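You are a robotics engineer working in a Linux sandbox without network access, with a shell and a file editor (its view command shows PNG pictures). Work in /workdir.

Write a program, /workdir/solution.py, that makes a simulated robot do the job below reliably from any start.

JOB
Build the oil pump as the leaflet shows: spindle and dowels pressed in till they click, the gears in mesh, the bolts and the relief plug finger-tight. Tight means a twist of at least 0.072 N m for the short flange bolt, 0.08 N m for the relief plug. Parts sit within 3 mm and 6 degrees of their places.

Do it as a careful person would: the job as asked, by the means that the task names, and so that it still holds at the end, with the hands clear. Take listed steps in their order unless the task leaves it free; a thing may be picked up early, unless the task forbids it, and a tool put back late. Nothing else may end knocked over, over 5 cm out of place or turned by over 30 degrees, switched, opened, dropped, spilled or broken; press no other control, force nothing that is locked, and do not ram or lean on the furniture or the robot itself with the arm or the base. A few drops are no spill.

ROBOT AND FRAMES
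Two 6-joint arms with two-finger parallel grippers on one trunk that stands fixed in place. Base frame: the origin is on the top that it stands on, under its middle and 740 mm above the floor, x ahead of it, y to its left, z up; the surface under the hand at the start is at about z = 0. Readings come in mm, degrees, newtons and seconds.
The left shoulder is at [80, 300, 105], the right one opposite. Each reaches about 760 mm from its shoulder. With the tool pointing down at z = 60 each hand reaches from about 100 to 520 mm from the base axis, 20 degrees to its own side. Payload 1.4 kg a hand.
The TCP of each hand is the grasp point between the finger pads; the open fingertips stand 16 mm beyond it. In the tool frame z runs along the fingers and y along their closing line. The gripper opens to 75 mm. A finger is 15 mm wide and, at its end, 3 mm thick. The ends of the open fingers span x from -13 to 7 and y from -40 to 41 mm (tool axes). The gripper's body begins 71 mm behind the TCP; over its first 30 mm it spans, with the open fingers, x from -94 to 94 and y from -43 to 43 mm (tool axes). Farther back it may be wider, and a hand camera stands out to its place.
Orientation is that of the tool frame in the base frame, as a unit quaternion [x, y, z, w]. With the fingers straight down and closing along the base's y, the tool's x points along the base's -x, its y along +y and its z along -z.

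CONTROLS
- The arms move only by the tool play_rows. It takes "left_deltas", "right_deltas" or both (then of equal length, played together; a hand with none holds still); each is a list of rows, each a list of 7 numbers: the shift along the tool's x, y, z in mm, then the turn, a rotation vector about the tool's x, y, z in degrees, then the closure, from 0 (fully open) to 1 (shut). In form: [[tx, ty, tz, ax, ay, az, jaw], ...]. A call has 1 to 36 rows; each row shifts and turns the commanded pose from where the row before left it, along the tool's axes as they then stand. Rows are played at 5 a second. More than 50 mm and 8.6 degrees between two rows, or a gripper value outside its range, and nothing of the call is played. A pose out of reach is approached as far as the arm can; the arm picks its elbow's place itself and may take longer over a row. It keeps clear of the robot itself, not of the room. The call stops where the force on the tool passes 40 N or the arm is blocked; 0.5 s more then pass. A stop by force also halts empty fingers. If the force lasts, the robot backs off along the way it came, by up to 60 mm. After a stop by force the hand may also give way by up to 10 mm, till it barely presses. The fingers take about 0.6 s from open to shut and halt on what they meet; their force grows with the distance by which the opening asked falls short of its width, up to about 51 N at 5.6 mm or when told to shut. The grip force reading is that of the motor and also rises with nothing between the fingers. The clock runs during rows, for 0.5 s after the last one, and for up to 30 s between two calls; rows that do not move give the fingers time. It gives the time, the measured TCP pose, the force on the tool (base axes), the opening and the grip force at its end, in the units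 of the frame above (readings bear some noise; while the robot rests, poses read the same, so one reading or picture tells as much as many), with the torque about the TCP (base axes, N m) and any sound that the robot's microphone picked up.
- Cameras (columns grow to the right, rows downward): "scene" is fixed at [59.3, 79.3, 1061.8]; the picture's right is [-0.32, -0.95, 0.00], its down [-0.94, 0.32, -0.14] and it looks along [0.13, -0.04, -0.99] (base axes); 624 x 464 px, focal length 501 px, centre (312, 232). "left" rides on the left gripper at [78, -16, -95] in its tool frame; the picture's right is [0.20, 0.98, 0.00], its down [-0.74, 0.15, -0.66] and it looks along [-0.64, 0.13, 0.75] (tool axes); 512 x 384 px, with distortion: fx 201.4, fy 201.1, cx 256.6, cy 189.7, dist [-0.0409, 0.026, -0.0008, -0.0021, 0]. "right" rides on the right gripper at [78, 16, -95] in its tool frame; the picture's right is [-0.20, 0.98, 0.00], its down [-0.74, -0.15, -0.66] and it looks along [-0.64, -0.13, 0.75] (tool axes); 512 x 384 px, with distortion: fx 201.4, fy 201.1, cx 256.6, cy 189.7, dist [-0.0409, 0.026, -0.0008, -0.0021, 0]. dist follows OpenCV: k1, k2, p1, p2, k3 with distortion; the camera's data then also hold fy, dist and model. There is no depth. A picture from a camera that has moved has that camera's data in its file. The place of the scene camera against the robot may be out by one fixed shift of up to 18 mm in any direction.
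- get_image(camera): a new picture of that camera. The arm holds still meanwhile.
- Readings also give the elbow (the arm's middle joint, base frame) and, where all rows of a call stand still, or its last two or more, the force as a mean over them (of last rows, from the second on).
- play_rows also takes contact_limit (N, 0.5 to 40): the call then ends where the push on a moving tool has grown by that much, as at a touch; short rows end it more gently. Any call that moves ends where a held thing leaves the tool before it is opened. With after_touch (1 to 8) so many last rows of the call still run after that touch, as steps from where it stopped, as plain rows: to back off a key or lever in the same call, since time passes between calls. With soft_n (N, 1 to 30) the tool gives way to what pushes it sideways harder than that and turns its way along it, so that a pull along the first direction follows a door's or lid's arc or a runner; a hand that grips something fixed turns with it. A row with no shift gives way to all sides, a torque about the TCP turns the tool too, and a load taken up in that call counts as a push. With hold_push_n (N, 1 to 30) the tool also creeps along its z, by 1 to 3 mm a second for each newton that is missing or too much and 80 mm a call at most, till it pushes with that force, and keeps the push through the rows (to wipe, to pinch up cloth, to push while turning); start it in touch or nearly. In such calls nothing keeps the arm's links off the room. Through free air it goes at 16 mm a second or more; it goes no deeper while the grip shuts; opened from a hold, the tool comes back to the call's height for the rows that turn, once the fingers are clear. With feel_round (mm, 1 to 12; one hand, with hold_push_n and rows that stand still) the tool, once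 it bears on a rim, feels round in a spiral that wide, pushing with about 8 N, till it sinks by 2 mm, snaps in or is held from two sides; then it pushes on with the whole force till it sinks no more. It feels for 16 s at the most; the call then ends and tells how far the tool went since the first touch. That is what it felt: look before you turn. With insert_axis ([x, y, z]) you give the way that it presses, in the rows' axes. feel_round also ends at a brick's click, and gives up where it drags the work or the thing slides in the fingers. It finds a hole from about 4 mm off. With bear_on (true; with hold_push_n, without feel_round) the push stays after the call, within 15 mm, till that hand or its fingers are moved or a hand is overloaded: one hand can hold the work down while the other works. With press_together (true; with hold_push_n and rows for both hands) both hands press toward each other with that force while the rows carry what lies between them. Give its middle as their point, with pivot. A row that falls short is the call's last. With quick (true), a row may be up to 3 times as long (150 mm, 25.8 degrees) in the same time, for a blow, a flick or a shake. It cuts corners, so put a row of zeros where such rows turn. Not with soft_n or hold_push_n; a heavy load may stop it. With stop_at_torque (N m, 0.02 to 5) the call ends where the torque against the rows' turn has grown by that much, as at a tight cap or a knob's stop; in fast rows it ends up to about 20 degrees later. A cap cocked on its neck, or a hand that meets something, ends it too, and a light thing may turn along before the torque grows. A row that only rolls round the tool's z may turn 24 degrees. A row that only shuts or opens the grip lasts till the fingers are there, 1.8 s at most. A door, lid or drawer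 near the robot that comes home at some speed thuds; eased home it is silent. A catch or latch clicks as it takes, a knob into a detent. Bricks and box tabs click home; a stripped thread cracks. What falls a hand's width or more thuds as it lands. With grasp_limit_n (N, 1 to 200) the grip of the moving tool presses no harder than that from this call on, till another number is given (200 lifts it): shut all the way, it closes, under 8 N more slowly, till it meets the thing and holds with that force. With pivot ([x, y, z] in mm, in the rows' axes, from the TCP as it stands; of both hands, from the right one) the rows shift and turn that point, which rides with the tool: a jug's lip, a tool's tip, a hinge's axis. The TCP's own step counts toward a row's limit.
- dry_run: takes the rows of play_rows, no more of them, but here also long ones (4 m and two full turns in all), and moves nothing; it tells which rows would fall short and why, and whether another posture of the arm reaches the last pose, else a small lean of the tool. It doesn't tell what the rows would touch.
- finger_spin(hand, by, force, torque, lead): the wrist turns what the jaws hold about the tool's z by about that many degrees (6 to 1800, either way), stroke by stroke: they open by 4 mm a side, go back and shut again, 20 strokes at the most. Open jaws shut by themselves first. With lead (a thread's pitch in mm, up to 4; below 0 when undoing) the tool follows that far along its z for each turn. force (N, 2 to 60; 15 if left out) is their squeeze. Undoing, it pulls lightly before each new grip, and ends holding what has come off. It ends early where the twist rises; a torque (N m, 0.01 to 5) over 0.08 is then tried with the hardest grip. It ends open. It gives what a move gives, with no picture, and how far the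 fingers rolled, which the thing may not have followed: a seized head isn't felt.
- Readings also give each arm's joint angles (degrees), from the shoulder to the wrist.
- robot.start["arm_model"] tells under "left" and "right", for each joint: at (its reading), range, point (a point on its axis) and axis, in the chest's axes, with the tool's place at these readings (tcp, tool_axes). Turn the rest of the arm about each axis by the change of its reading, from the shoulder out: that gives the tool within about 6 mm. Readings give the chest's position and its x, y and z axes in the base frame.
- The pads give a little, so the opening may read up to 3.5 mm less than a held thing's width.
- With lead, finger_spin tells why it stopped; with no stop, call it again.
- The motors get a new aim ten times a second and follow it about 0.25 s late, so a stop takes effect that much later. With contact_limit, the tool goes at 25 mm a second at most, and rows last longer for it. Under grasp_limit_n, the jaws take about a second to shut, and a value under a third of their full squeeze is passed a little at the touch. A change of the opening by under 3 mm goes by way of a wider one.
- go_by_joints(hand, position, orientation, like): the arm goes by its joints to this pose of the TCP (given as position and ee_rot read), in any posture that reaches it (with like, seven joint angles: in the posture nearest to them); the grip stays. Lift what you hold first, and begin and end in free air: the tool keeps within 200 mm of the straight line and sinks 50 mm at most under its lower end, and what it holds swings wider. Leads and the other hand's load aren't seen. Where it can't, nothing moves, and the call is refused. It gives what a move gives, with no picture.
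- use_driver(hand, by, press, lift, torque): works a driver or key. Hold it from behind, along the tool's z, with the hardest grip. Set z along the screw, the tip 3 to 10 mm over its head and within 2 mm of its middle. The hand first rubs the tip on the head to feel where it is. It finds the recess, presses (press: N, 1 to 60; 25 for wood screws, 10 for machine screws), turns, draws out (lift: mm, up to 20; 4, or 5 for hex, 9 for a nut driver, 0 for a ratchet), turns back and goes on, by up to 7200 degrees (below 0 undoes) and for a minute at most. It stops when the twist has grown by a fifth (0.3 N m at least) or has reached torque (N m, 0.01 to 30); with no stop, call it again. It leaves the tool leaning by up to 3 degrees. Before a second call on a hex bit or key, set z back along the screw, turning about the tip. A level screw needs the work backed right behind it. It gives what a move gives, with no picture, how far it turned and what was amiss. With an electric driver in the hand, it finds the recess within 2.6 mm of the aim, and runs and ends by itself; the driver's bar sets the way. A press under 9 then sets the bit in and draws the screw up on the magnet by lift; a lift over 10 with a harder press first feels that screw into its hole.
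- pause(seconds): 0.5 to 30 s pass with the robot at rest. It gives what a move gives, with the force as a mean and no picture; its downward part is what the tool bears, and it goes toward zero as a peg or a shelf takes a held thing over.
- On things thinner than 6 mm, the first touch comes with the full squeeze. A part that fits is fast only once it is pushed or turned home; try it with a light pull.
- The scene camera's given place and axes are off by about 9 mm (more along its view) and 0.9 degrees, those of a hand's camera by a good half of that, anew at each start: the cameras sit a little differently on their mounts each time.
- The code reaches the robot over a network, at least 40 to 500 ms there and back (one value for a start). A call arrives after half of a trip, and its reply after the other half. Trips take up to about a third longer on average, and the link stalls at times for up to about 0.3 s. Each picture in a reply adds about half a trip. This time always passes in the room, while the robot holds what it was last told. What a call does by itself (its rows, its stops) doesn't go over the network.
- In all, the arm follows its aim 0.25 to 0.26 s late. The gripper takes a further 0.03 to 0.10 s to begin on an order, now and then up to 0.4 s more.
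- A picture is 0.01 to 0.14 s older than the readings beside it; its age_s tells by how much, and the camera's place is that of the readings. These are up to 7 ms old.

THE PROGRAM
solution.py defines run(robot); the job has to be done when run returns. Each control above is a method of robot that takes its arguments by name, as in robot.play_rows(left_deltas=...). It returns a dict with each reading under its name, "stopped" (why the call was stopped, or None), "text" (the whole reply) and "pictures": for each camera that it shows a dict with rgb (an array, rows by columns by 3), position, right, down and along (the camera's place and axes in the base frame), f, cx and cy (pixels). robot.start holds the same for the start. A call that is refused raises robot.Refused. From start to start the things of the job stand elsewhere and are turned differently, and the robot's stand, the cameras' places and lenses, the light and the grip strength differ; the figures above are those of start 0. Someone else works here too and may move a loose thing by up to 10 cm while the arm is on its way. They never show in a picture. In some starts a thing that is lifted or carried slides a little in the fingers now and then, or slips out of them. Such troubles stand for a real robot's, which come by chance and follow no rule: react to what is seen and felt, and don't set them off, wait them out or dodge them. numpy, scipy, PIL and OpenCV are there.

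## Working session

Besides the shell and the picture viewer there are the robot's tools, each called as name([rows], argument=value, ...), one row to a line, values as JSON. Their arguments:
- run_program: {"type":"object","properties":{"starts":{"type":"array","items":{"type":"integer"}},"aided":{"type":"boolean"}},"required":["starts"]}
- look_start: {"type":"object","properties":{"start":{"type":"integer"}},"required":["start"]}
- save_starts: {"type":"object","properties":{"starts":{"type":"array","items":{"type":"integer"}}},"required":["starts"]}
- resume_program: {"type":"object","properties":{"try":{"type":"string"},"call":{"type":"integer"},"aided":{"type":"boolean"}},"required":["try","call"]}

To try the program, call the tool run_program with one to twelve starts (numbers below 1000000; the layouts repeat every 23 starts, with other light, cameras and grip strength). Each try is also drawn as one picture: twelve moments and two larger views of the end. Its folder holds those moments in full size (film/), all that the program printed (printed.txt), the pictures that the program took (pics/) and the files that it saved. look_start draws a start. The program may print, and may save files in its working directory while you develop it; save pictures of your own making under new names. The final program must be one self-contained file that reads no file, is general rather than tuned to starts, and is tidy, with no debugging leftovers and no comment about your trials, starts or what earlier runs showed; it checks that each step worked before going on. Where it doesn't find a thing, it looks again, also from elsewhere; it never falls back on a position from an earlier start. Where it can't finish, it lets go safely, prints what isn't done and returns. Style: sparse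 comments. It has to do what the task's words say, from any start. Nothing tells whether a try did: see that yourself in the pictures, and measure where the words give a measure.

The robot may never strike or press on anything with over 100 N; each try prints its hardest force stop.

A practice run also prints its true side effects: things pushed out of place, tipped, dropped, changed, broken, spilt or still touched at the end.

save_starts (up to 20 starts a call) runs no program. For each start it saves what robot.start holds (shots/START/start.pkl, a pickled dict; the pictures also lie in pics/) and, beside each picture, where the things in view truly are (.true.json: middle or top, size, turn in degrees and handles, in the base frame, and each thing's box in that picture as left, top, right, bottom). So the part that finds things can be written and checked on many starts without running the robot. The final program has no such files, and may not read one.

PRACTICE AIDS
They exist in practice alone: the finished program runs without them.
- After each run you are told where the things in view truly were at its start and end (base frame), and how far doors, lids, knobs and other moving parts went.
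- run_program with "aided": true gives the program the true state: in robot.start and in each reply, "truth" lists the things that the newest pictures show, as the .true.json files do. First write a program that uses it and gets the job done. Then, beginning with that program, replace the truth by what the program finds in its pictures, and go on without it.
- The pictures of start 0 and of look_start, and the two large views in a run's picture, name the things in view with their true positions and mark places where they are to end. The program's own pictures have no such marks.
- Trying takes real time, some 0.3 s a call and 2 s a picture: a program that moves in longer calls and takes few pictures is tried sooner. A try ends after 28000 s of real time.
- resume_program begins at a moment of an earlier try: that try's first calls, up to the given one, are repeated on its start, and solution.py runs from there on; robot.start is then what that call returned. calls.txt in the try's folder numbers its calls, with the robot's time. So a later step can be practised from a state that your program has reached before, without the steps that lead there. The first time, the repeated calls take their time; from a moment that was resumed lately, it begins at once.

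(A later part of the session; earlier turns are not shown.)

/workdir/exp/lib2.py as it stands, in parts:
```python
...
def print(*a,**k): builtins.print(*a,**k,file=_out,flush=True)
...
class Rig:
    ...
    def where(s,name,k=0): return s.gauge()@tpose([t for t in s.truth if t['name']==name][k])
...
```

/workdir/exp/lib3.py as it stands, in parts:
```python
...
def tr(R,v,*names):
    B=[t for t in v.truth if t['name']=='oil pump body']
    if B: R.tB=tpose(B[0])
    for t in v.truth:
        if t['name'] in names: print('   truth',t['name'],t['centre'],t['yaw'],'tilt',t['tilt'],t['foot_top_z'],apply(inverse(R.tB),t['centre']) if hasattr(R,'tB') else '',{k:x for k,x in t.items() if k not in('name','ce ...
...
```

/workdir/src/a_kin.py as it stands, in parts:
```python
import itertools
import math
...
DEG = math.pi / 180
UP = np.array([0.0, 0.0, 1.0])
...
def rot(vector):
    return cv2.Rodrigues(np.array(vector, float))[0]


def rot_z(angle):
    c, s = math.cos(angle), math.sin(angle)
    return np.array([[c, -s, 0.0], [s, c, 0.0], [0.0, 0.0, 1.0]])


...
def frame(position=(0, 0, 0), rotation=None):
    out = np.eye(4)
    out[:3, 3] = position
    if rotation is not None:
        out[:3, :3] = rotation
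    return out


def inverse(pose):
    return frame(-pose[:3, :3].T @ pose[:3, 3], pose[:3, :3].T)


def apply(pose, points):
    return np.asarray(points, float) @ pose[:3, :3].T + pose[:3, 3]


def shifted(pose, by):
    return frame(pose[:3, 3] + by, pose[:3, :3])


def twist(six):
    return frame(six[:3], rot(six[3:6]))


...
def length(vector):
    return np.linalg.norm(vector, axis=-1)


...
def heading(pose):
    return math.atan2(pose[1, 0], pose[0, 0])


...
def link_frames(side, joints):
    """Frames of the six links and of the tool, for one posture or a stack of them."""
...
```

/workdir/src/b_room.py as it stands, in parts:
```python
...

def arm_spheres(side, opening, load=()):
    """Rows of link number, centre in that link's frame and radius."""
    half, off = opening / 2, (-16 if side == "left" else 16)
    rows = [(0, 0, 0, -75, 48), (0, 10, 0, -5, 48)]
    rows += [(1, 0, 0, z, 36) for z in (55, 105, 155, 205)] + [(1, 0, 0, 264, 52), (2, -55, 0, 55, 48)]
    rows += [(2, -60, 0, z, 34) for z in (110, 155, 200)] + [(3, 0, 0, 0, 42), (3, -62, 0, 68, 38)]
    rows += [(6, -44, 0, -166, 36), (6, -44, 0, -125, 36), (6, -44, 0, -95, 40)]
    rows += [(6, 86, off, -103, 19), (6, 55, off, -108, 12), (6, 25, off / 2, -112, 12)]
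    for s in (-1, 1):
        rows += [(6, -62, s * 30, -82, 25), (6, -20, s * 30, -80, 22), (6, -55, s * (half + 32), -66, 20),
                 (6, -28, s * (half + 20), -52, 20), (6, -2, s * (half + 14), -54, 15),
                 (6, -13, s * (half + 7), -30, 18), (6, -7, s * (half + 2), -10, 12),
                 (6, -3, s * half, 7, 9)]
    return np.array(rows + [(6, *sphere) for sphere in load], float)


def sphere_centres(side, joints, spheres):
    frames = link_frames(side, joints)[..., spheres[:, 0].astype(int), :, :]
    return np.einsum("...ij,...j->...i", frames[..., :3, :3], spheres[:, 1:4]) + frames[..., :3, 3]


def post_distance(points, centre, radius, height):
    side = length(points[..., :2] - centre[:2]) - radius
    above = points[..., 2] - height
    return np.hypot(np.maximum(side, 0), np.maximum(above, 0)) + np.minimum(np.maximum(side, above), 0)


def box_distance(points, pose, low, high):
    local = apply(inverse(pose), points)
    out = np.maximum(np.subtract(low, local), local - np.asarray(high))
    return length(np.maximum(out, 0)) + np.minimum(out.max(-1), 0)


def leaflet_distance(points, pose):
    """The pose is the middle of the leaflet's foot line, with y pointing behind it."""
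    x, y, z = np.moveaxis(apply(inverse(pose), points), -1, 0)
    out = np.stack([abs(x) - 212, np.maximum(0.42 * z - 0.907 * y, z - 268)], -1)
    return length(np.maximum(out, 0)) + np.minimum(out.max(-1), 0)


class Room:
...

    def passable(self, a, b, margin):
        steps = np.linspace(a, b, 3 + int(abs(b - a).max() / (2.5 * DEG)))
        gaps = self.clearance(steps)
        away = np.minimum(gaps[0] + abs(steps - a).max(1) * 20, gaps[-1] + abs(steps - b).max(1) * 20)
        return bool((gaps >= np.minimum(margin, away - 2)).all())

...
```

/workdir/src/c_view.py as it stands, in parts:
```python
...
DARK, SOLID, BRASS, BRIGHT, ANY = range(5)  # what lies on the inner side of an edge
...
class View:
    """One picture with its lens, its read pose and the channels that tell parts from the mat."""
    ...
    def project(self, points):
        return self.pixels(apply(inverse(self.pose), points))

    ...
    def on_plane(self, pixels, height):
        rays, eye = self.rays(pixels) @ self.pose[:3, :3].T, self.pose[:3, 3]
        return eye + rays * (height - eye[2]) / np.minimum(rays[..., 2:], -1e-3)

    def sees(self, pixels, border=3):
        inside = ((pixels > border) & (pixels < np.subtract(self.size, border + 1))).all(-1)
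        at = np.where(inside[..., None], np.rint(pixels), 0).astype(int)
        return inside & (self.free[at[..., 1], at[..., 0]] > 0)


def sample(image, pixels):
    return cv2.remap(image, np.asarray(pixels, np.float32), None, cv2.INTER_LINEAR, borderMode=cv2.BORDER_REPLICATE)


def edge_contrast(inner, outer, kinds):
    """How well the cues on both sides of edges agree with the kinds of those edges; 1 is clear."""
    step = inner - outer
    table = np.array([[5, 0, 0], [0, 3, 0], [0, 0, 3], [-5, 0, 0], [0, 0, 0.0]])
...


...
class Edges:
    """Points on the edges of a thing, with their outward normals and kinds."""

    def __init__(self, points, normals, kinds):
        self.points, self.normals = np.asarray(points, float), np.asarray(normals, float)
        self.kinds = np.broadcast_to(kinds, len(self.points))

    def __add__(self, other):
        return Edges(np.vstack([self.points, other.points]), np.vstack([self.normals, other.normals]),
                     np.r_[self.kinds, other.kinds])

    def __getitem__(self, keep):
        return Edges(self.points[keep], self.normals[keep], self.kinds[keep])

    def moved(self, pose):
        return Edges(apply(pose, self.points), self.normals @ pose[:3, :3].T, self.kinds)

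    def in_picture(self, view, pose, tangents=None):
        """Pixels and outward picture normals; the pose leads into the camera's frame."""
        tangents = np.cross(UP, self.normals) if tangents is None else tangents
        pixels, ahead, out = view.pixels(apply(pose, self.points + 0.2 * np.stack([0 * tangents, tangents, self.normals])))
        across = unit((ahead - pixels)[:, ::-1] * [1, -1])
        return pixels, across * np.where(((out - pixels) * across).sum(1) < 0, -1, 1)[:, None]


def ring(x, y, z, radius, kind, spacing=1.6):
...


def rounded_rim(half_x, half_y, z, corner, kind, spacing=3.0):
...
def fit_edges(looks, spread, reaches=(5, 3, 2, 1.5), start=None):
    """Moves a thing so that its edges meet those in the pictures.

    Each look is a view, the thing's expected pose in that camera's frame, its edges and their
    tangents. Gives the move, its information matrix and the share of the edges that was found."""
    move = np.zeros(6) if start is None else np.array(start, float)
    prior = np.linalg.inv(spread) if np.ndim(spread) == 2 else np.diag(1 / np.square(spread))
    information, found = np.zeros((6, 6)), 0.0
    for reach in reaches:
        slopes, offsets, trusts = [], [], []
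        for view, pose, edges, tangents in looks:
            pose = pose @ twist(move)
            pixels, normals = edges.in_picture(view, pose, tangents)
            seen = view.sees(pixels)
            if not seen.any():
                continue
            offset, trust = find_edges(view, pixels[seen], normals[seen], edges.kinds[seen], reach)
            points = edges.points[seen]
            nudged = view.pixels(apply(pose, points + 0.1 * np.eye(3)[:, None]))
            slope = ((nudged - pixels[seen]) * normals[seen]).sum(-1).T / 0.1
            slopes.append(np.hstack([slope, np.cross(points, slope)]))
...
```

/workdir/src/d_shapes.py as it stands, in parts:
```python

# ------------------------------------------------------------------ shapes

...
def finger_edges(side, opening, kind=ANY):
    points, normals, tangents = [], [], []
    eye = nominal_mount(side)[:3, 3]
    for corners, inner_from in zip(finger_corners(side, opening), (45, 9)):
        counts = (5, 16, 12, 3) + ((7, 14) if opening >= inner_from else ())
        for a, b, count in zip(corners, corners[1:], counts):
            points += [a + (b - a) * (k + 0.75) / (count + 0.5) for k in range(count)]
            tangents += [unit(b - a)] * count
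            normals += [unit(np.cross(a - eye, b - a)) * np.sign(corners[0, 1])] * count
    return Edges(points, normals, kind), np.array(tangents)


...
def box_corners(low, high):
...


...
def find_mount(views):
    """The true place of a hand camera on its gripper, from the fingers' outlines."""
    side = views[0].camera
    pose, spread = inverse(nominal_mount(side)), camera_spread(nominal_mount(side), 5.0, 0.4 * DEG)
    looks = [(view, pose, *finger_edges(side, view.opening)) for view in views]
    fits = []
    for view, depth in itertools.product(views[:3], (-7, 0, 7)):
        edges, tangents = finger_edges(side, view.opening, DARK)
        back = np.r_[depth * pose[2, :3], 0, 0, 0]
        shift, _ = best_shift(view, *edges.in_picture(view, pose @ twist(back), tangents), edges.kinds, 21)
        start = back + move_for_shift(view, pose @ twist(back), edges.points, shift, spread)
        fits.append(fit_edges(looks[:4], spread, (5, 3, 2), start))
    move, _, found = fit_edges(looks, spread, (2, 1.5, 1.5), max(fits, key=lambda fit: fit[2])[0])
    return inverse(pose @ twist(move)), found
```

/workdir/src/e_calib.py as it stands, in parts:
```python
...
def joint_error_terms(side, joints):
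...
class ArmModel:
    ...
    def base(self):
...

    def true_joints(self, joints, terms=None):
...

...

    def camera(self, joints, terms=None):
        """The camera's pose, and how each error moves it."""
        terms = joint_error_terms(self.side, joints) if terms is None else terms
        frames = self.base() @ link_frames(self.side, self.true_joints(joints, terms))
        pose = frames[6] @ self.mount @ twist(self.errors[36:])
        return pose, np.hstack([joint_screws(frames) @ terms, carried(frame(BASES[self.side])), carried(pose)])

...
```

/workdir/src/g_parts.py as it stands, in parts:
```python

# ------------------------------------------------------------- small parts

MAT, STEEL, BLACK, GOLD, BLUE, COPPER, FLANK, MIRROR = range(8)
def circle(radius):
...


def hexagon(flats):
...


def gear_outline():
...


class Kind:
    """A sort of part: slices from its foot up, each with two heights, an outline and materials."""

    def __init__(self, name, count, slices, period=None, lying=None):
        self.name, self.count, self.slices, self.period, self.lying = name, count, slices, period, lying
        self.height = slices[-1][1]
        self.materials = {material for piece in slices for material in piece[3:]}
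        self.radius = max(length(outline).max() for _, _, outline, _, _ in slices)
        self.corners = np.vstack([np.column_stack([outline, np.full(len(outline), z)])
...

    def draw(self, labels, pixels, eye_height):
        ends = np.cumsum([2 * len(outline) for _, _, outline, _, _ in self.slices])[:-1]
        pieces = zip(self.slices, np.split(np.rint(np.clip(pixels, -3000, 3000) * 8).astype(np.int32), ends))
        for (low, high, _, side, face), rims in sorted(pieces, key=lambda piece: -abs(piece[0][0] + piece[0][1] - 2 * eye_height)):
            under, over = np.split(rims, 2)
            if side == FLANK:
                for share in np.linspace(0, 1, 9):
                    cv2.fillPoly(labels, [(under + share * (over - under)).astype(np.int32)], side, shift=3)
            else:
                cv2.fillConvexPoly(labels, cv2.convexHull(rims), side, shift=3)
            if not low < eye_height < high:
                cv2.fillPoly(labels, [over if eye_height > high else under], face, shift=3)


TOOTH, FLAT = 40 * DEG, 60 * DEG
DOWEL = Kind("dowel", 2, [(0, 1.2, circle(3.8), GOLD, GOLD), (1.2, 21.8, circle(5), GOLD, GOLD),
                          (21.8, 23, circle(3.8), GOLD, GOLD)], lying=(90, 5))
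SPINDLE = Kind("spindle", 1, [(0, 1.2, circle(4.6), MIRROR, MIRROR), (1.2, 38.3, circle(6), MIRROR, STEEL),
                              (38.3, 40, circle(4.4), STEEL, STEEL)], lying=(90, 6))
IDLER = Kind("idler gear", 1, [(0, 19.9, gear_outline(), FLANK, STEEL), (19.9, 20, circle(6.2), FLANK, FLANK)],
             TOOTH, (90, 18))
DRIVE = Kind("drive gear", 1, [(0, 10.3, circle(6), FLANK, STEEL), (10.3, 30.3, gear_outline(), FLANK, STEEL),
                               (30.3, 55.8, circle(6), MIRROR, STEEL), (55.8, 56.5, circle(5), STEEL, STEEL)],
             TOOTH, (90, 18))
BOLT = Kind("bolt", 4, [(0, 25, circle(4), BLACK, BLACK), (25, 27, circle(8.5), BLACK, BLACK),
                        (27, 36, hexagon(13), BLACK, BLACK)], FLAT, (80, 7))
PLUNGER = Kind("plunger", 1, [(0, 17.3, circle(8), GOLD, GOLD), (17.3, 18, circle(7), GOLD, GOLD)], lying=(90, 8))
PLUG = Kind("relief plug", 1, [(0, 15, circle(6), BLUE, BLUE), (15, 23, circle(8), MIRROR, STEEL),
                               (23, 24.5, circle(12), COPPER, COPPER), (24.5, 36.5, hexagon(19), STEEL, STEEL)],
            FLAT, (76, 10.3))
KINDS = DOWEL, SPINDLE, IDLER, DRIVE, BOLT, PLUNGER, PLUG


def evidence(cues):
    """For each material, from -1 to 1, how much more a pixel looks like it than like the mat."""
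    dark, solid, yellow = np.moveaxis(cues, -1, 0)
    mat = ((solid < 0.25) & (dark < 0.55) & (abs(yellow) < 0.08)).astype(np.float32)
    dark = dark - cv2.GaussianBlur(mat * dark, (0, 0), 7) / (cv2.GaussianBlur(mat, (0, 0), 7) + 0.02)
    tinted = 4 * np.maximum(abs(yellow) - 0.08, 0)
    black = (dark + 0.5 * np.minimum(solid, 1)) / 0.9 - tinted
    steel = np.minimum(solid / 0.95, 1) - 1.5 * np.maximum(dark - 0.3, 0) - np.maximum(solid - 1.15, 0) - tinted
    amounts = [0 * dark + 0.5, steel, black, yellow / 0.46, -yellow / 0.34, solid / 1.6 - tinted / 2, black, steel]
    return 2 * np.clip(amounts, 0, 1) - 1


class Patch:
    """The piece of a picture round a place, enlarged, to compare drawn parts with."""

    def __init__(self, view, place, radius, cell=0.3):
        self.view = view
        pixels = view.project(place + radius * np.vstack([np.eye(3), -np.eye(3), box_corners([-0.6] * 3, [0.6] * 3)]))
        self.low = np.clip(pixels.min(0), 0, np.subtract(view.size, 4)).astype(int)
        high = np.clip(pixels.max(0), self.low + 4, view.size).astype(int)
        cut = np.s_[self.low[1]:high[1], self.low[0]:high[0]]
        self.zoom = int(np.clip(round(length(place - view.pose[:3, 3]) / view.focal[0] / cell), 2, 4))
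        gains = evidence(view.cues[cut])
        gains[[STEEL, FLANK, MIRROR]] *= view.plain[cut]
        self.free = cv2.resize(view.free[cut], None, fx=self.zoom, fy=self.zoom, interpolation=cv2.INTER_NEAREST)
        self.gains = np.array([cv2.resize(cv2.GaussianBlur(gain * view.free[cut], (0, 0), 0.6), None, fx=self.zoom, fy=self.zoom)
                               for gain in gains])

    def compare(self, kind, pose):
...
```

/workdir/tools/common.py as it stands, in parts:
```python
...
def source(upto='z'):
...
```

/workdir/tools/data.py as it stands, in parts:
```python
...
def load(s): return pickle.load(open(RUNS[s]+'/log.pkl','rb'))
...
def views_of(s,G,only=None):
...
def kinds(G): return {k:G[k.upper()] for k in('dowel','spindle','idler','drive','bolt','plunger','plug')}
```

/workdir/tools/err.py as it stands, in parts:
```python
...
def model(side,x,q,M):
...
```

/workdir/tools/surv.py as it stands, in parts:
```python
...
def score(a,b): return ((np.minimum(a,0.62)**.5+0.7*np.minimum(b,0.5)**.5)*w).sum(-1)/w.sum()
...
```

```bash
cd /workdir && cp -r src src_old && python - <<'E'
p='/workdir/src/b_room.py';s=open(p).read()
a=s.index('def arm_spheres');b=s.index('    def passable')
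s=s[:a]+'''def arm_spheres(side, opening, load=()):
    """Rows of link number, centre in that link's frame and radius."""
    half, off = opening / 2, (-16 if side == "left" else 16)
    rows = [(0, 0, 0, -75, 48), (0, 10, 0, -5, 48)]
    rows += [(1, 0, 0, z, 36) for z in (55, 105, 155, 205)] + [(1, 0, 0, 264, 52), (2, -55, 0, 55, 48)]
    rows += [(2, -60, 0, z, 34) for z in (110, 155, 200)] + [(3, 0, 0, 0, 42), (3, -62, 0, 68, 38)]
    rows += [(6, -44, 0, -166, 36), (6, -44, 0, -125, 36), (6, -44, 0, -95, 40)]
    rows += [(6, 86, off, -103, 19), (6, 55, off, -108, 12), (6, 25, off / 2, -112, 12)]
    for s in (-1, 1):
        rows += [(6, -62, s * 30, -82, 25), (6, -20, s * 30, -80, 22), (6, -55, s * (half + 32), -66, 20),
                 (6, -28, s * (half + 20), -52, 20), (6, -4, s * (half + 13), -54, 14)]
        for z, back, radius in ((14, -9, 2), (6, -15, 2.5), (-4, -22, 3.5), (-16, -32, 5), (-32, -46, 9)):
            rows += [(6, x, s * (half + radius - 0.5), z, radius) for x in np.linspace(back + radius, 6.5 - radius, 3)]
    return np.array(rows + [(6, *sphere) for sphere in load], float)


def sphere_centres(side, joints, spheres):
    frames = link_frames(side, joints)[..., spheres[:, 0].astype(int), :, :]
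    return np.einsum("...ij,...j->...i", frames[..., :3, :3], spheres[:, 1:4]) + frames[..., :3, 3]


def outside(a, b):
    """The distance from the overlap of two shapes at right angles, given those from each."""
    return np.hypot(np.maximum(a, 0), np.maximum(b, 0)) + np.minimum(np.maximum(a, b), 0)


def slab_distance(points, slabs):
    """Each slab is the inverse of its middle's pose and its half sizes with the corners' radius."""
    poses, sizes = (np.array(column) for column in zip(*slabs))
    local = np.tensordot(points, poses[:, :3, :3], (-1, -1)) + poses[:, :3, 3]
    x, y, z = np.moveaxis(abs(local) - sizes[:, :3], -1, 0)
    return outside(outside(x + sizes[:, 3], y + sizes[:, 3]) - sizes[:, 3], z).min(-1)


def leaflet_distance(points, pose):
    """The pose is the middle of the leaflet's foot line, with y pointing behind it."""
    x, y, z = np.moveaxis(apply(inverse(pose), points), -1, 0)
    return outside(abs(x) - 215, np.maximum(0.42 * z - 0.907 * y - 4, z - 270))


class Room:
    """What one arm has to keep clear of."""

    def __init__(self, model, spheres, other, slabs, leaflet=None, walls=(), floor=0.0):
        self.model, self.spheres, self.other, self.slabs = model, spheres, other, slabs
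        self.leaflet, self.walls, self.floor = leaflet, walls, floor

    def clearance(self, joints):
        points, radii = self.model.centres(joints, self.spheres), self.spheres[:, 4]
        trunk, hand, moving = self.spheres[:, 0] <= 1, self.spheres[:, 0] == 6, self.spheres[:, 0] >= 1
        outer = points[..., moving, :]
        gaps = [outer[..., 2] - self.floor, slab_distance(outer, self.slabs)]
        gaps += [offset - outer[..., :2] @ normal for normal, offset in self.walls]
        if self.leaflet is not None:
            gaps.append(leaflet_distance(outer, self.leaflet))
        gap = (np.min(gaps, 0) - radii[moving]).min(-1)
        for a, radius_a, b, radius_b in ((points[..., hand, :], radii[hand], points[..., trunk, :], radii[trunk]),
                                         (points, radii, self.other[0], self.other[1] + 10)):
            between = length(a[..., :, None, :] - b[..., None, :, :]) - radius_a[:, None] - radius_b
            gap = np.minimum(gap, between.min((-1, -2)))
        return gap

'''+s[b:]
open(p,'w').write(s)

p='/workdir/src/e_calib.py';s=open(p).read()
s=s.replace('''    def camera(self, joints, terms=None):''','''    def centres(self, joints, spheres):
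        terms = joint_error_terms(self.side, np.reshape(joints, (-1, 6)).mean(0))
        return apply(self.base(), sphere_centres(self.side, self.true_joints(joints, terms), spheres))

    def camera(self, joints, terms=None):''')
open(p,'w').write(s)

p='/workdir/src/c_view.py';s=open(p).read()
s=s.replace('''    def __init__(self, points, normals, kinds):
        self.points, self.normals = np.asarray(points, float), np.asarray(normals, float)
        self.kinds = np.broadcast_to(kinds, len(self.points))
''','''    def __init__(self, points, normals, kinds, tangents=None):
        self.points, self.normals = np.asarray(points, float), np.asarray(normals, float)
        self.kinds = np.broadcast_to(kinds, len(self.points))
        self.tangents = np.cross(UP, self.normals) if tangents is None else np.asarray(tangents, float)
''').replace('''np.r_[self.kinds, other.kinds])''','''np.r_[self.kinds, other.kinds], np.vstack([self.tangents, other.tangents]))''')
s=s.replace('self.normals[keep], self.kinds[keep])','self.normals[keep], self.kinds[keep], self.tangents[keep])')
s=s.replace('self.normals @ pose[:3, :3].T, self.kinds)','self.normals @ pose[:3, :3].T, self.kinds, self.tangents @ pose[:3, :3].T)')
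s=s.replace('''    def in_picture(self, view, pose, tangents=None):''','''    def in_picture(self, view, pose):''')
s=s.replace('''        tangents = np.cross(UP, self.normals) if tangents is None else tangents
        pixels, ahead, out = view.pixels(apply(pose, self.points + 0.2 * np.stack([0 * tangents, tangents, self.normals])))
''','''        nudges = 0.2 * np.stack([0 * self.points, self.tangents, self.normals])
        pixels, ahead, out = view.pixels(apply(pose, self.points + nudges))
''')
s=s.replace('''    Each look is a view, the thing's expected pose in that camera's frame, its edges and their
    tangents. Gives the move, its information matrix and the share of the edges that was found."""''','''    Each look is a view, the thing's expected pose in that camera's frame and its edges.
    Gives the move, its information matrix and the share of the edges that was found."""''')
s=s.replace('for view, pose, edges, tangents in looks:','for view, pose, edges in looks:').replace('edges.in_picture(view, pose, tangents)','edges.in_picture(view, pose)')
s+='''

def ground_grid(low, high, cell):
    x, y = np.meshgrid(np.arange(low[0], high[0], cell), np.arange(low[1], high[1], cell), indexing="ij")
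    return np.stack([x, y, 0 * x], -1)


def search(view, edges, low, high, cell=2.0, yaws=np.arange(0, 360, 4) * DEG):
    """The pose on the bench, between two corners, at which edges fit a picture best, and its score."""
    edges = edges[::1 + len(edges.points) // 110]
    rim = int(length(edges.points[:, :2]).max() / cell) + 1
    grid = ground_grid(np.subtract(low, rim * cell), np.add(high, rim * cell), cell)
    rows, columns = np.subtract(grid.shape[:2], 2 * rim)

    @functools.cache
    def level(height):
        pixels = view.project(grid + height * UP).astype(np.float32)
        return pixels, np.gradient(pixels, axis=(0, 1)), view.sees(pixels)

    @functools.cache
    def agreement(height, kind, eighth):
        pixels, (per_x, per_y), seen = level(height)
        out = 1.25 * (math.cos(eighth * math.pi / 4) * per_x + math.sin(eighth * math.pi / 4) * per_y)
        contrast = edge_contrast(sample(view.cues, pixels - out), sample(view.cues, pixels + out), kind)
        return np.where(seen, np.clip(contrast, -0.5, 1), 0.15).astype(np.float32)

    best = (None, -1.0)
    for yaw in yaws:
        turned = edges.moved(frame(rotation=rot_z(yaw)))
        eighths = np.rint(np.arctan2(turned.normals[:, 1], turned.normals[:, 0]) * 4 / math.pi) % 8
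        cells = np.rint(turned.points[:, :2] / cell).astype(int) + rim
        total = np.zeros((rows, columns), np.float32)
        for (i, j), height, kind, eighth in zip(cells, 3 * np.rint(turned.points[:, 2] / 3), edges.kinds, eighths):
            total += agreement(height, kind, eighth)[i:i + rows, j:j + columns]
        i, j = np.unravel_index(total.argmax(), total.shape)
        if total[i, j] / len(cells) > best[1]:
            best = frame(grid[i + rim, j + rim], rot_z(yaw)), total[i, j] / len(cells)
    return best
'''
open(p,'w').write(s)

p='/workdir/src/a_kin.py';s=open(p).read().replace('import itertools','import functools\nimport itertools');open(p,'w').write(s)

p='/workdir/src/d_shapes.py';s=open(p).read()
s=s.replace('return Edges(points, normals, kind), np.array(tangents)','return Edges(points, normals, kind, tangents)')
s=s.replace('(view, pose, *finger_edges(side, view.opening))','(view, pose, finger_edges(side, view.opening))')
s=s.replace('edges, tangents = finger_edges','edges = finger_edges').replace('twist(back), tangents)','twist(back))')
s=s.replace('# ------------------------------------------------------------------ shapes','# ----------------------------------------------------------------- fingers')
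open(p,'w').write(s)

p='/workdir/src/g_parts.py';s=open(p).read()
a=s.index('class Kind:');b=s.index('    def draw(');c=s.index('TOOTH, FLAT =');d=s.index('def evidence')
s=s[:a]+'''def oblong(half_x, half_y):
    return box_corners((-half_x, -half_y), (half_x, half_y))


def leaflet_edges():
    edges = Edges([(x, 0, 0) for x in range(-200, 201, 16)], [(0, -1, 0)] * 26, SOLID)
    for s, z in itertools.product((-1, 1), np.repeat([12, 39, 66, 99], 3)):
        edges += Edges([(s * 210, 0.463 * z, z)], [(s, 0, 0)], BRIGHT, [(0, 0.42, 0.907)])
    return edges


def holes(places, z, radius):
    return functools.reduce(Edges.__add__, [ring(x, y, z, radius, DARK) for x, y in places])


class Kind:
    """A sort of thing: slices from its foot up, each with two heights, an outline and materials."""

    def __init__(self, name, slices, count=1, period=None, tilts=(0,), edges=None):
        self.name, self.slices, self.count, self.period, self.tilts, self.edges = name, slices, count, period, tilts, edges
        self.height = slices[-1][1]
        self.materials = {material for piece in slices for material in piece[3:]}
        self.hulls = [np.vstack([np.column_stack([outline, np.full(len(outline), z)]) for z in (low, high)])
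                      for low, high, outline, *_ in slices]
        self.corners = np.vstack(self.hulls)
        self.radius = length(self.corners - self.height / 2 * UP).max()

    def middle(self, pose):
        return apply(pose, self.height / 2 * UP)

    def resting(self, place, yaw=0.0, tilt=0.0):
        """The pose with the middle over a place and the lowest point level with it."""
        pose = frame(rotation=rot_z(yaw) @ rot([0, tilt, 0])) @ frame(-self.height / 2 * UP)
        return shifted(pose, place - apply(pose, self.corners)[:, 2].min() * UP)

    def slabs(self, pose):
        slabs = []
        for hull in self.hulls:
            middle, half = hull.mean(0), np.ptp(hull, axis=0) / 2
            radius = length((hull - middle)[:, :2]).max()
            sizes = (*half, 5) if len(hull) == 8 else (radius, radius, half[2], radius)
            slabs.append((inverse(pose @ frame(middle)), sizes))
        return slabs

'''+s[b:c]+'''TOOTH, FLAT = 40 * DEG, 60 * DEG
BOLT_HOLES, DOWEL_HOLES = [(-39, -20), (39, 20), (-39, 20), (39, -20)], [(-44.5, 0), (44.5, 0)]
IDLER_AXIS, DRIVE_AXIS, TOWER_AXIS = (-16, 0), (16, 0), (78, 0)

DOWEL = Kind("dowel", [(0, 1.2, circle(3.8), GOLD, GOLD), (1.2, 21.8, circle(5), GOLD, GOLD),
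                       (21.8, 23, circle(3.8), GOLD, GOLD)], 2, tilts=(0, 90))
SPINDLE = Kind("spindle", [(0, 1.2, circle(4.6), MIRROR, MIRROR), (1.2, 38.3, circle(6), MIRROR, STEEL),
                           (38.3, 40, circle(4.4), STEEL, STEEL)], tilts=(0, 90))
IDLER = Kind("idler gear", [(0, 19.9, gear_outline(), FLANK, STEEL), (19.9, 20, circle(6.2), FLANK, FLANK)],
             period=TOOTH, tilts=(0, 90))
DRIVE = Kind("drive gear", [(0, 10.3, circle(6), FLANK, STEEL), (10.3, 30.3, gear_outline(), FLANK, STEEL),
                            (30.3, 55.8, circle(6), MIRROR, STEEL), (55.8, 56.5, circle(5), STEEL, STEEL)],
             period=TOOTH, tilts=(0, 52, 90, 116))
BOLT = Kind("bolt", [(0, 25, circle(4), BLACK, BLACK), (25, 27, circle(8.5), BLACK, BLACK),
                     (27, 36, hexagon(13), BLACK, BLACK)], 4, FLAT, (0, 80, 180))
PLUNGER = Kind("plunger", [(0, 17.3, circle(8), GOLD, GOLD), (17.3, 18, circle(7), GOLD, GOLD)], tilts=(0, 90))
PLUG = Kind("relief plug", [(0, 15, circle(6), BLUE, BLUE), (15, 23, circle(8), MIRROR, STEEL),
                            (23, 24.5, circle(12), COPPER, COPPER), (24.5, 36.5, hexagon(19), STEEL, STEEL)],
            period=FLAT, tilts=(0, 76, 180))
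SMALL = DOWEL, SPINDLE, IDLER, DRIVE, BOLT, PLUNGER, PLUG

POCKETS = ring(*IDLER_AXIS, 34, 19.65, ANY, 2.5) + ring(*DRIVE_AXIS, 34, 19.65, ANY, 2.5)
TOWER_BORE = holes([TOWER_AXIS], 49.2, 8.5)
BODY = Kind("pump body", [(0, 34, oblong(54, 29)), (0, 30, oblong(12, 14) + (66, 0)), (0, 49.5, circle(15) + TOWER_AXIS)],
            edges=rounded_rim(54, 29, 34, 9, SOLID) + holes(BOLT_HOLES, 34, 4.15) + holes(DOWEL_HOLES, 34, 5.15)
            + POCKETS[POCKETS.points[:, 0] * np.repeat([-1, 1], len(POCKETS.points) // 2) > 2] + TOWER_BORE)
COVER = Kind("cover", [(0, 15, oblong(54, 29))], period=2 * math.pi,
             edges=rounded_rim(54, 29, 9.4, 9.4, SOLID) + holes(BOLT_HOLES, 14.4, 4.55) + holes(DOWEL_HOLES, 9.6, 5.2)
             + ring(*IDLER_AXIS, 14.5, 6.2, BRASS) + holes([DRIVE_AXIS], 15.4, 9.9))
BOLT_RACK = Kind("bolt holder", [(0, 22, oblong(72, 42))],
                 edges=rounded_rim(72, 42, 22, 5.5, BRIGHT) + holes([(48, 0)], 22, 8.45)
                 + holes([(-46, 23), (0, 23), (-46, -23), (0, -23)], 22, 4.35))
PARTS_RACK = Kind("parts holder", [(0, 14, oblong(70, 46))],
                  edges=rounded_rim(70, 46, 14, 5.5, BRIGHT) + holes([(46, -25)], 14, 8.4)
                  + holes([(-46, 23), (46, 23)], 14, 6.35) + holes([(-46, -25), (0, -25)], 14, 5.35))
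LARGE = BODY, COVER, BOLT_RACK, PARTS_RACK

POLE_FOOT = ring(0, 0, 0, 53.5, SOLID, 3)
POLE = Kind("pole", [(0, 50, circle(55)), (50, 115, circle(47)), (115, 250, circle(29)), (250, 700, circle(29))],
            edges=POLE_FOOT)
PLATE = Kind("base plate", [(0, 3, oblong(38, 102))])


'''+s[d:]
s=s.replace('# ------------------------------------------------------------- small parts','# ------------------------------------------------------------------ things')
s=s.replace('''        gains = evidence(view.cues[cut])
        gains[[STEEL, FLANK, MIRROR]] *= view.plain[cut]
        self.free = cv2.resize(view.free[cut], None, fx=self.zoom, fy=self.zoom, interpolation=cv2.INTER_NEAREST)
        self.gains = np.array([cv2.resize(cv2.GaussianBlur(gain * view.free[cut], (0, 0), 0.6), None, fx=self.zoom, fy=self.zoom)
                               for gain in gains])
''','''        gains = evidence(view.cues[cut])
        telling = (view.plain[cut] > 0) | (gains[STEEL:FLANK].max(0) < -0.2) | (gains[[GOLD, BLUE]].max(0) > -0.2)
        self.free = cv2.resize(telling.astype(np.uint8), None, fx=self.zoom, fy=self.zoom, interpolation=cv2.INTER_NEAREST)
        self.gains = [cv2.resize(cv2.GaussianBlur(gain * telling, (0, 0), 0.6), None, fx=self.zoom, fy=self.zoom) for gain in gains]
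''')
open(p,'w').write(s)
E
cat > tools/t3.py <<'E'
from data import *
exec(source('g'))
NM={'body':BODY,'cover':COVER,'bolt holder':BOLT_RACK,'parts holder':PARTS_RACK}
for s in range(23+int(sys.argv[1]),46,4):
    st,log=load(s);t0=time.time()
    v=View('scene',st['pictures']['scene']);P,sc=search(v,leaflet_edges(),(300,-500),(750,500),4.0,np.arange(-160,-19,1.5)*DEG)
    L=[t for t in st['truth'] if t['name']=='leaflet'][0];T=frame([*L['centre'][:2],0],rot_z(L['yaw']*DEG))@frame([0,-96.5,0]);D=inverse(T)@P
    print(s,'leaf',D[:2,3],'%.1f %.2f'%(heading(D)/DEG,sc),'%.1fs'%(time.time()-t0))
    vs=views_of(s,globals(),lambda d:d['tag']=='survey');tr={k:P for v in vs for k,P,t in v.truth}
    for k,kd in NM.items():
        good,bad=[],[];t0=time.time()
        for v in vs:
            c=v.on_plane(np.array([256,130.]),0)[:2];P,sc=search(v,kd.edges,c-240,c+240)
            D=inverse(tr[k]@frame([-19.5*(k=='body'),0,0]))@P
            (good if length(D[:2,3])<8 and abs(heading(D))<.15 else bad).append(sc)
        print('   ',k,np.sort(good)[::-1],'bad',np.sort(bad)[::-1][:2],'%.1fs'%(time.time()-t0))
E
cd tools; export OMP_NUM_THREADS=1 OPENBLAS_NUM_THREADS=1; python t3.py 0 > /tmp/o0 & python t3.py 1 > /tmp/o1; wait; cat /tmp/o0 /tmp/o1
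```

```text
23 leaf [17.68 -5.57] -1.0 1.00 0.8s
    body [0.97 0.96 0.96 0.95 0.7  0.63] bad [0.53 0.47] 10.4s
    cover [1.   0.96 0.95 0.95 0.91 0.74] bad [0.44 0.43] 6.5s
    bolt holder [1.   1.   0.91 0.66 0.63 0.58] bad [0.64 0.5 ] 4.5s
    parts holder [1.   0.97] bad [0.68 0.64] 5.0s
27 leaf [  5.  -11.5] -2.5 0.69 0.5s
    body [0.92 0.9  0.63 0.6  0.58] bad [0.57 0.45] 8.6s
    cover [0.97 0.78 0.73 0.4 ] bad [0.54 0.47] 6.7s
    bolt holder [0.97 0.72 0.56 0.34] bad [0.7  0.65] 5.4s
    parts holder [1.   0.99 0.99 0.97 0.67 0.59] bad [0.66 0.56] 6.0s
31 leaf [-23.32  17.73] -2.0 0.89 0.4s
    body [0.98 0.95 0.94 0.88 0.47 0.45] bad [0.56 0.53] 9.2s
    cover [1.   0.99 0.95 0.86] bad [0.44 0.42] 8.4s
    bolt holder [1.   1.   0.57 0.36] bad [0.68 0.65] 4.8s
    parts holder [1.   1.   0.95 0.71 0.63 0.62 0.58 0.53] bad [0.62 0.62] 5.5s
35 leaf [2.27 3.36] -0.0 0.94 0.5s
    body [0.96 0.92 0.79 0.7  0.69] bad [0.59 0.59] 9.2s
    cover [1.   0.99 0.98 0.98 0.96 0.95] bad [0.45 0.44] 7.3s
    bolt holder [0.99 0.91 0.71] bad [0.66 0.55] 5.1s
    parts holder [1.   0.99 0.9  0.65 0.57 0.5 ] bad [0.64 0.62] 6.0s
39 leaf [-32.02   4.41] -0.5 1.00 0.3s
    body [0.97 0.96 0.85 0.45 0.44] bad [0.57 0.56] 9.0s
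    cover [0.97 0.88 0.87 0.85 0.44 0.4 ] bad [0.48 0.47] 6.5s
    bolt holder [1.   1.   1.   1.   0.95 0.95] bad [0.63 0.51] 5.2s
    parts holder [1.   0.79 0.62] bad [0.69 0.68] 5.5s
43 leaf [ -5.31 -34.77] -1.0 1.00 0.4s
    body [0.97 0.97 0.96 0.93 0.5 ] bad [0.52 0.51] 7.5s
    cover [0.93 0.75 0.7 ] bad [0.5  0.49] 6.5s
    bolt holder [0.98 0.95 0.82] bad [0.7  0.62] 4.6s
    parts holder [1.   1.   0.72 0.68 0.65 0.64] bad [0.67 0.62] 5.7s
24 leaf [7.42 4.79] 0.0 0.92 0.5s
    body [0.95 0.93 0.91 0.89 0.6  0.59 0.47] bad [0.54 0.47] 10.1s
    cover [0.94 0.91 0.66 0.48] bad [0.48 0.48] 6.4s
    bolt holder [1.   0.92 0.52 0.43] bad [0.67 0.61] 5.2s
    parts holder [1.   1.   0.72 0.66 0.62 0.58] bad [0.62 0.6 ] 4.9s
28 leaf [11.08  6.71] -2.0 1.00 0.6s
    body [0.97 0.97 0.96 0.95 0.86 0.81] bad [0.5  0.45] 11.2s
    cover [0.98 0.97 0.96 0.91 0.88 0.59] bad [0.37 0.35] 7.4s
    bolt holder [0.99 0.88 0.7  0.56 0.51 0.46] bad [0.6  0.57] 5.4s
    parts holder [0.94 0.89 0.77] bad [0.68 0.6 ] 5.9s
32 leaf [ 7.78 -3.37] 1.0 0.87 0.5s
    body [0.96 0.95 0.92 0.92 0.66 0.63] bad [0.62 0.56] 9.3s
    cover [0.99 0.97 0.97 0.95 0.95 0.86] bad [0.49 0.38] 8.1s
    bolt holder [1.   1.   0.93 0.88 0.68 0.51 0.48] bad [0.54 0.53] 5.1s
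    parts holder [1.   0.7  0.44 0.44] bad [0.66 0.62] 5.4s
36 leaf [11.46 -3.02] -1.5 1.00 0.4s
    body [0.95 0.87 0.85 0.8  0.72 0.65] bad [0.54 0.41] 9.1s
    cover [0.98 0.86 0.85 0.71 0.62 0.53] bad [0.4  0.36] 7.6s
    bolt holder [1.   1.   0.94 0.87 0.58 0.55 0.48] bad [0.56 0.53] 5.9s
    parts holder [0.99 0.64 0.51 0.42] bad [0.69 0.62] 5.6s
40 leaf [-2.91 -5.63] -0.0 1.00 0.5s
    body [0.97 0.97 0.95 0.9  0.88 0.58] bad [0.52 0.52] 8.7s
    cover [0.98 0.96 0.82] bad [0.47 0.46] 7.6s
    bolt holder [1.   0.85 0.74 0.71] bad [0.69 0.66] 5.0s
    parts holder [1.   1.   0.99 0.86 0.85 0.62 0.47 0.36] bad [0.62 0.6 ] 4.6s
44 leaf [-20.03  -5.57] -0.5 1.00 0.4s
    body [0.97 0.97 0.97 0.97 0.81 0.6 ] bad [0.61 0.55] 8.5s
    cover [0.98 0.79 0.57 0.54] bad [0.49 0.49] 7.5s
    bolt holder [1.   1.   0.57] bad [0.7  0.63] 4.5s
    parts holder [1.   1.   0.71] bad [0.69 0.54] 4.2s
```

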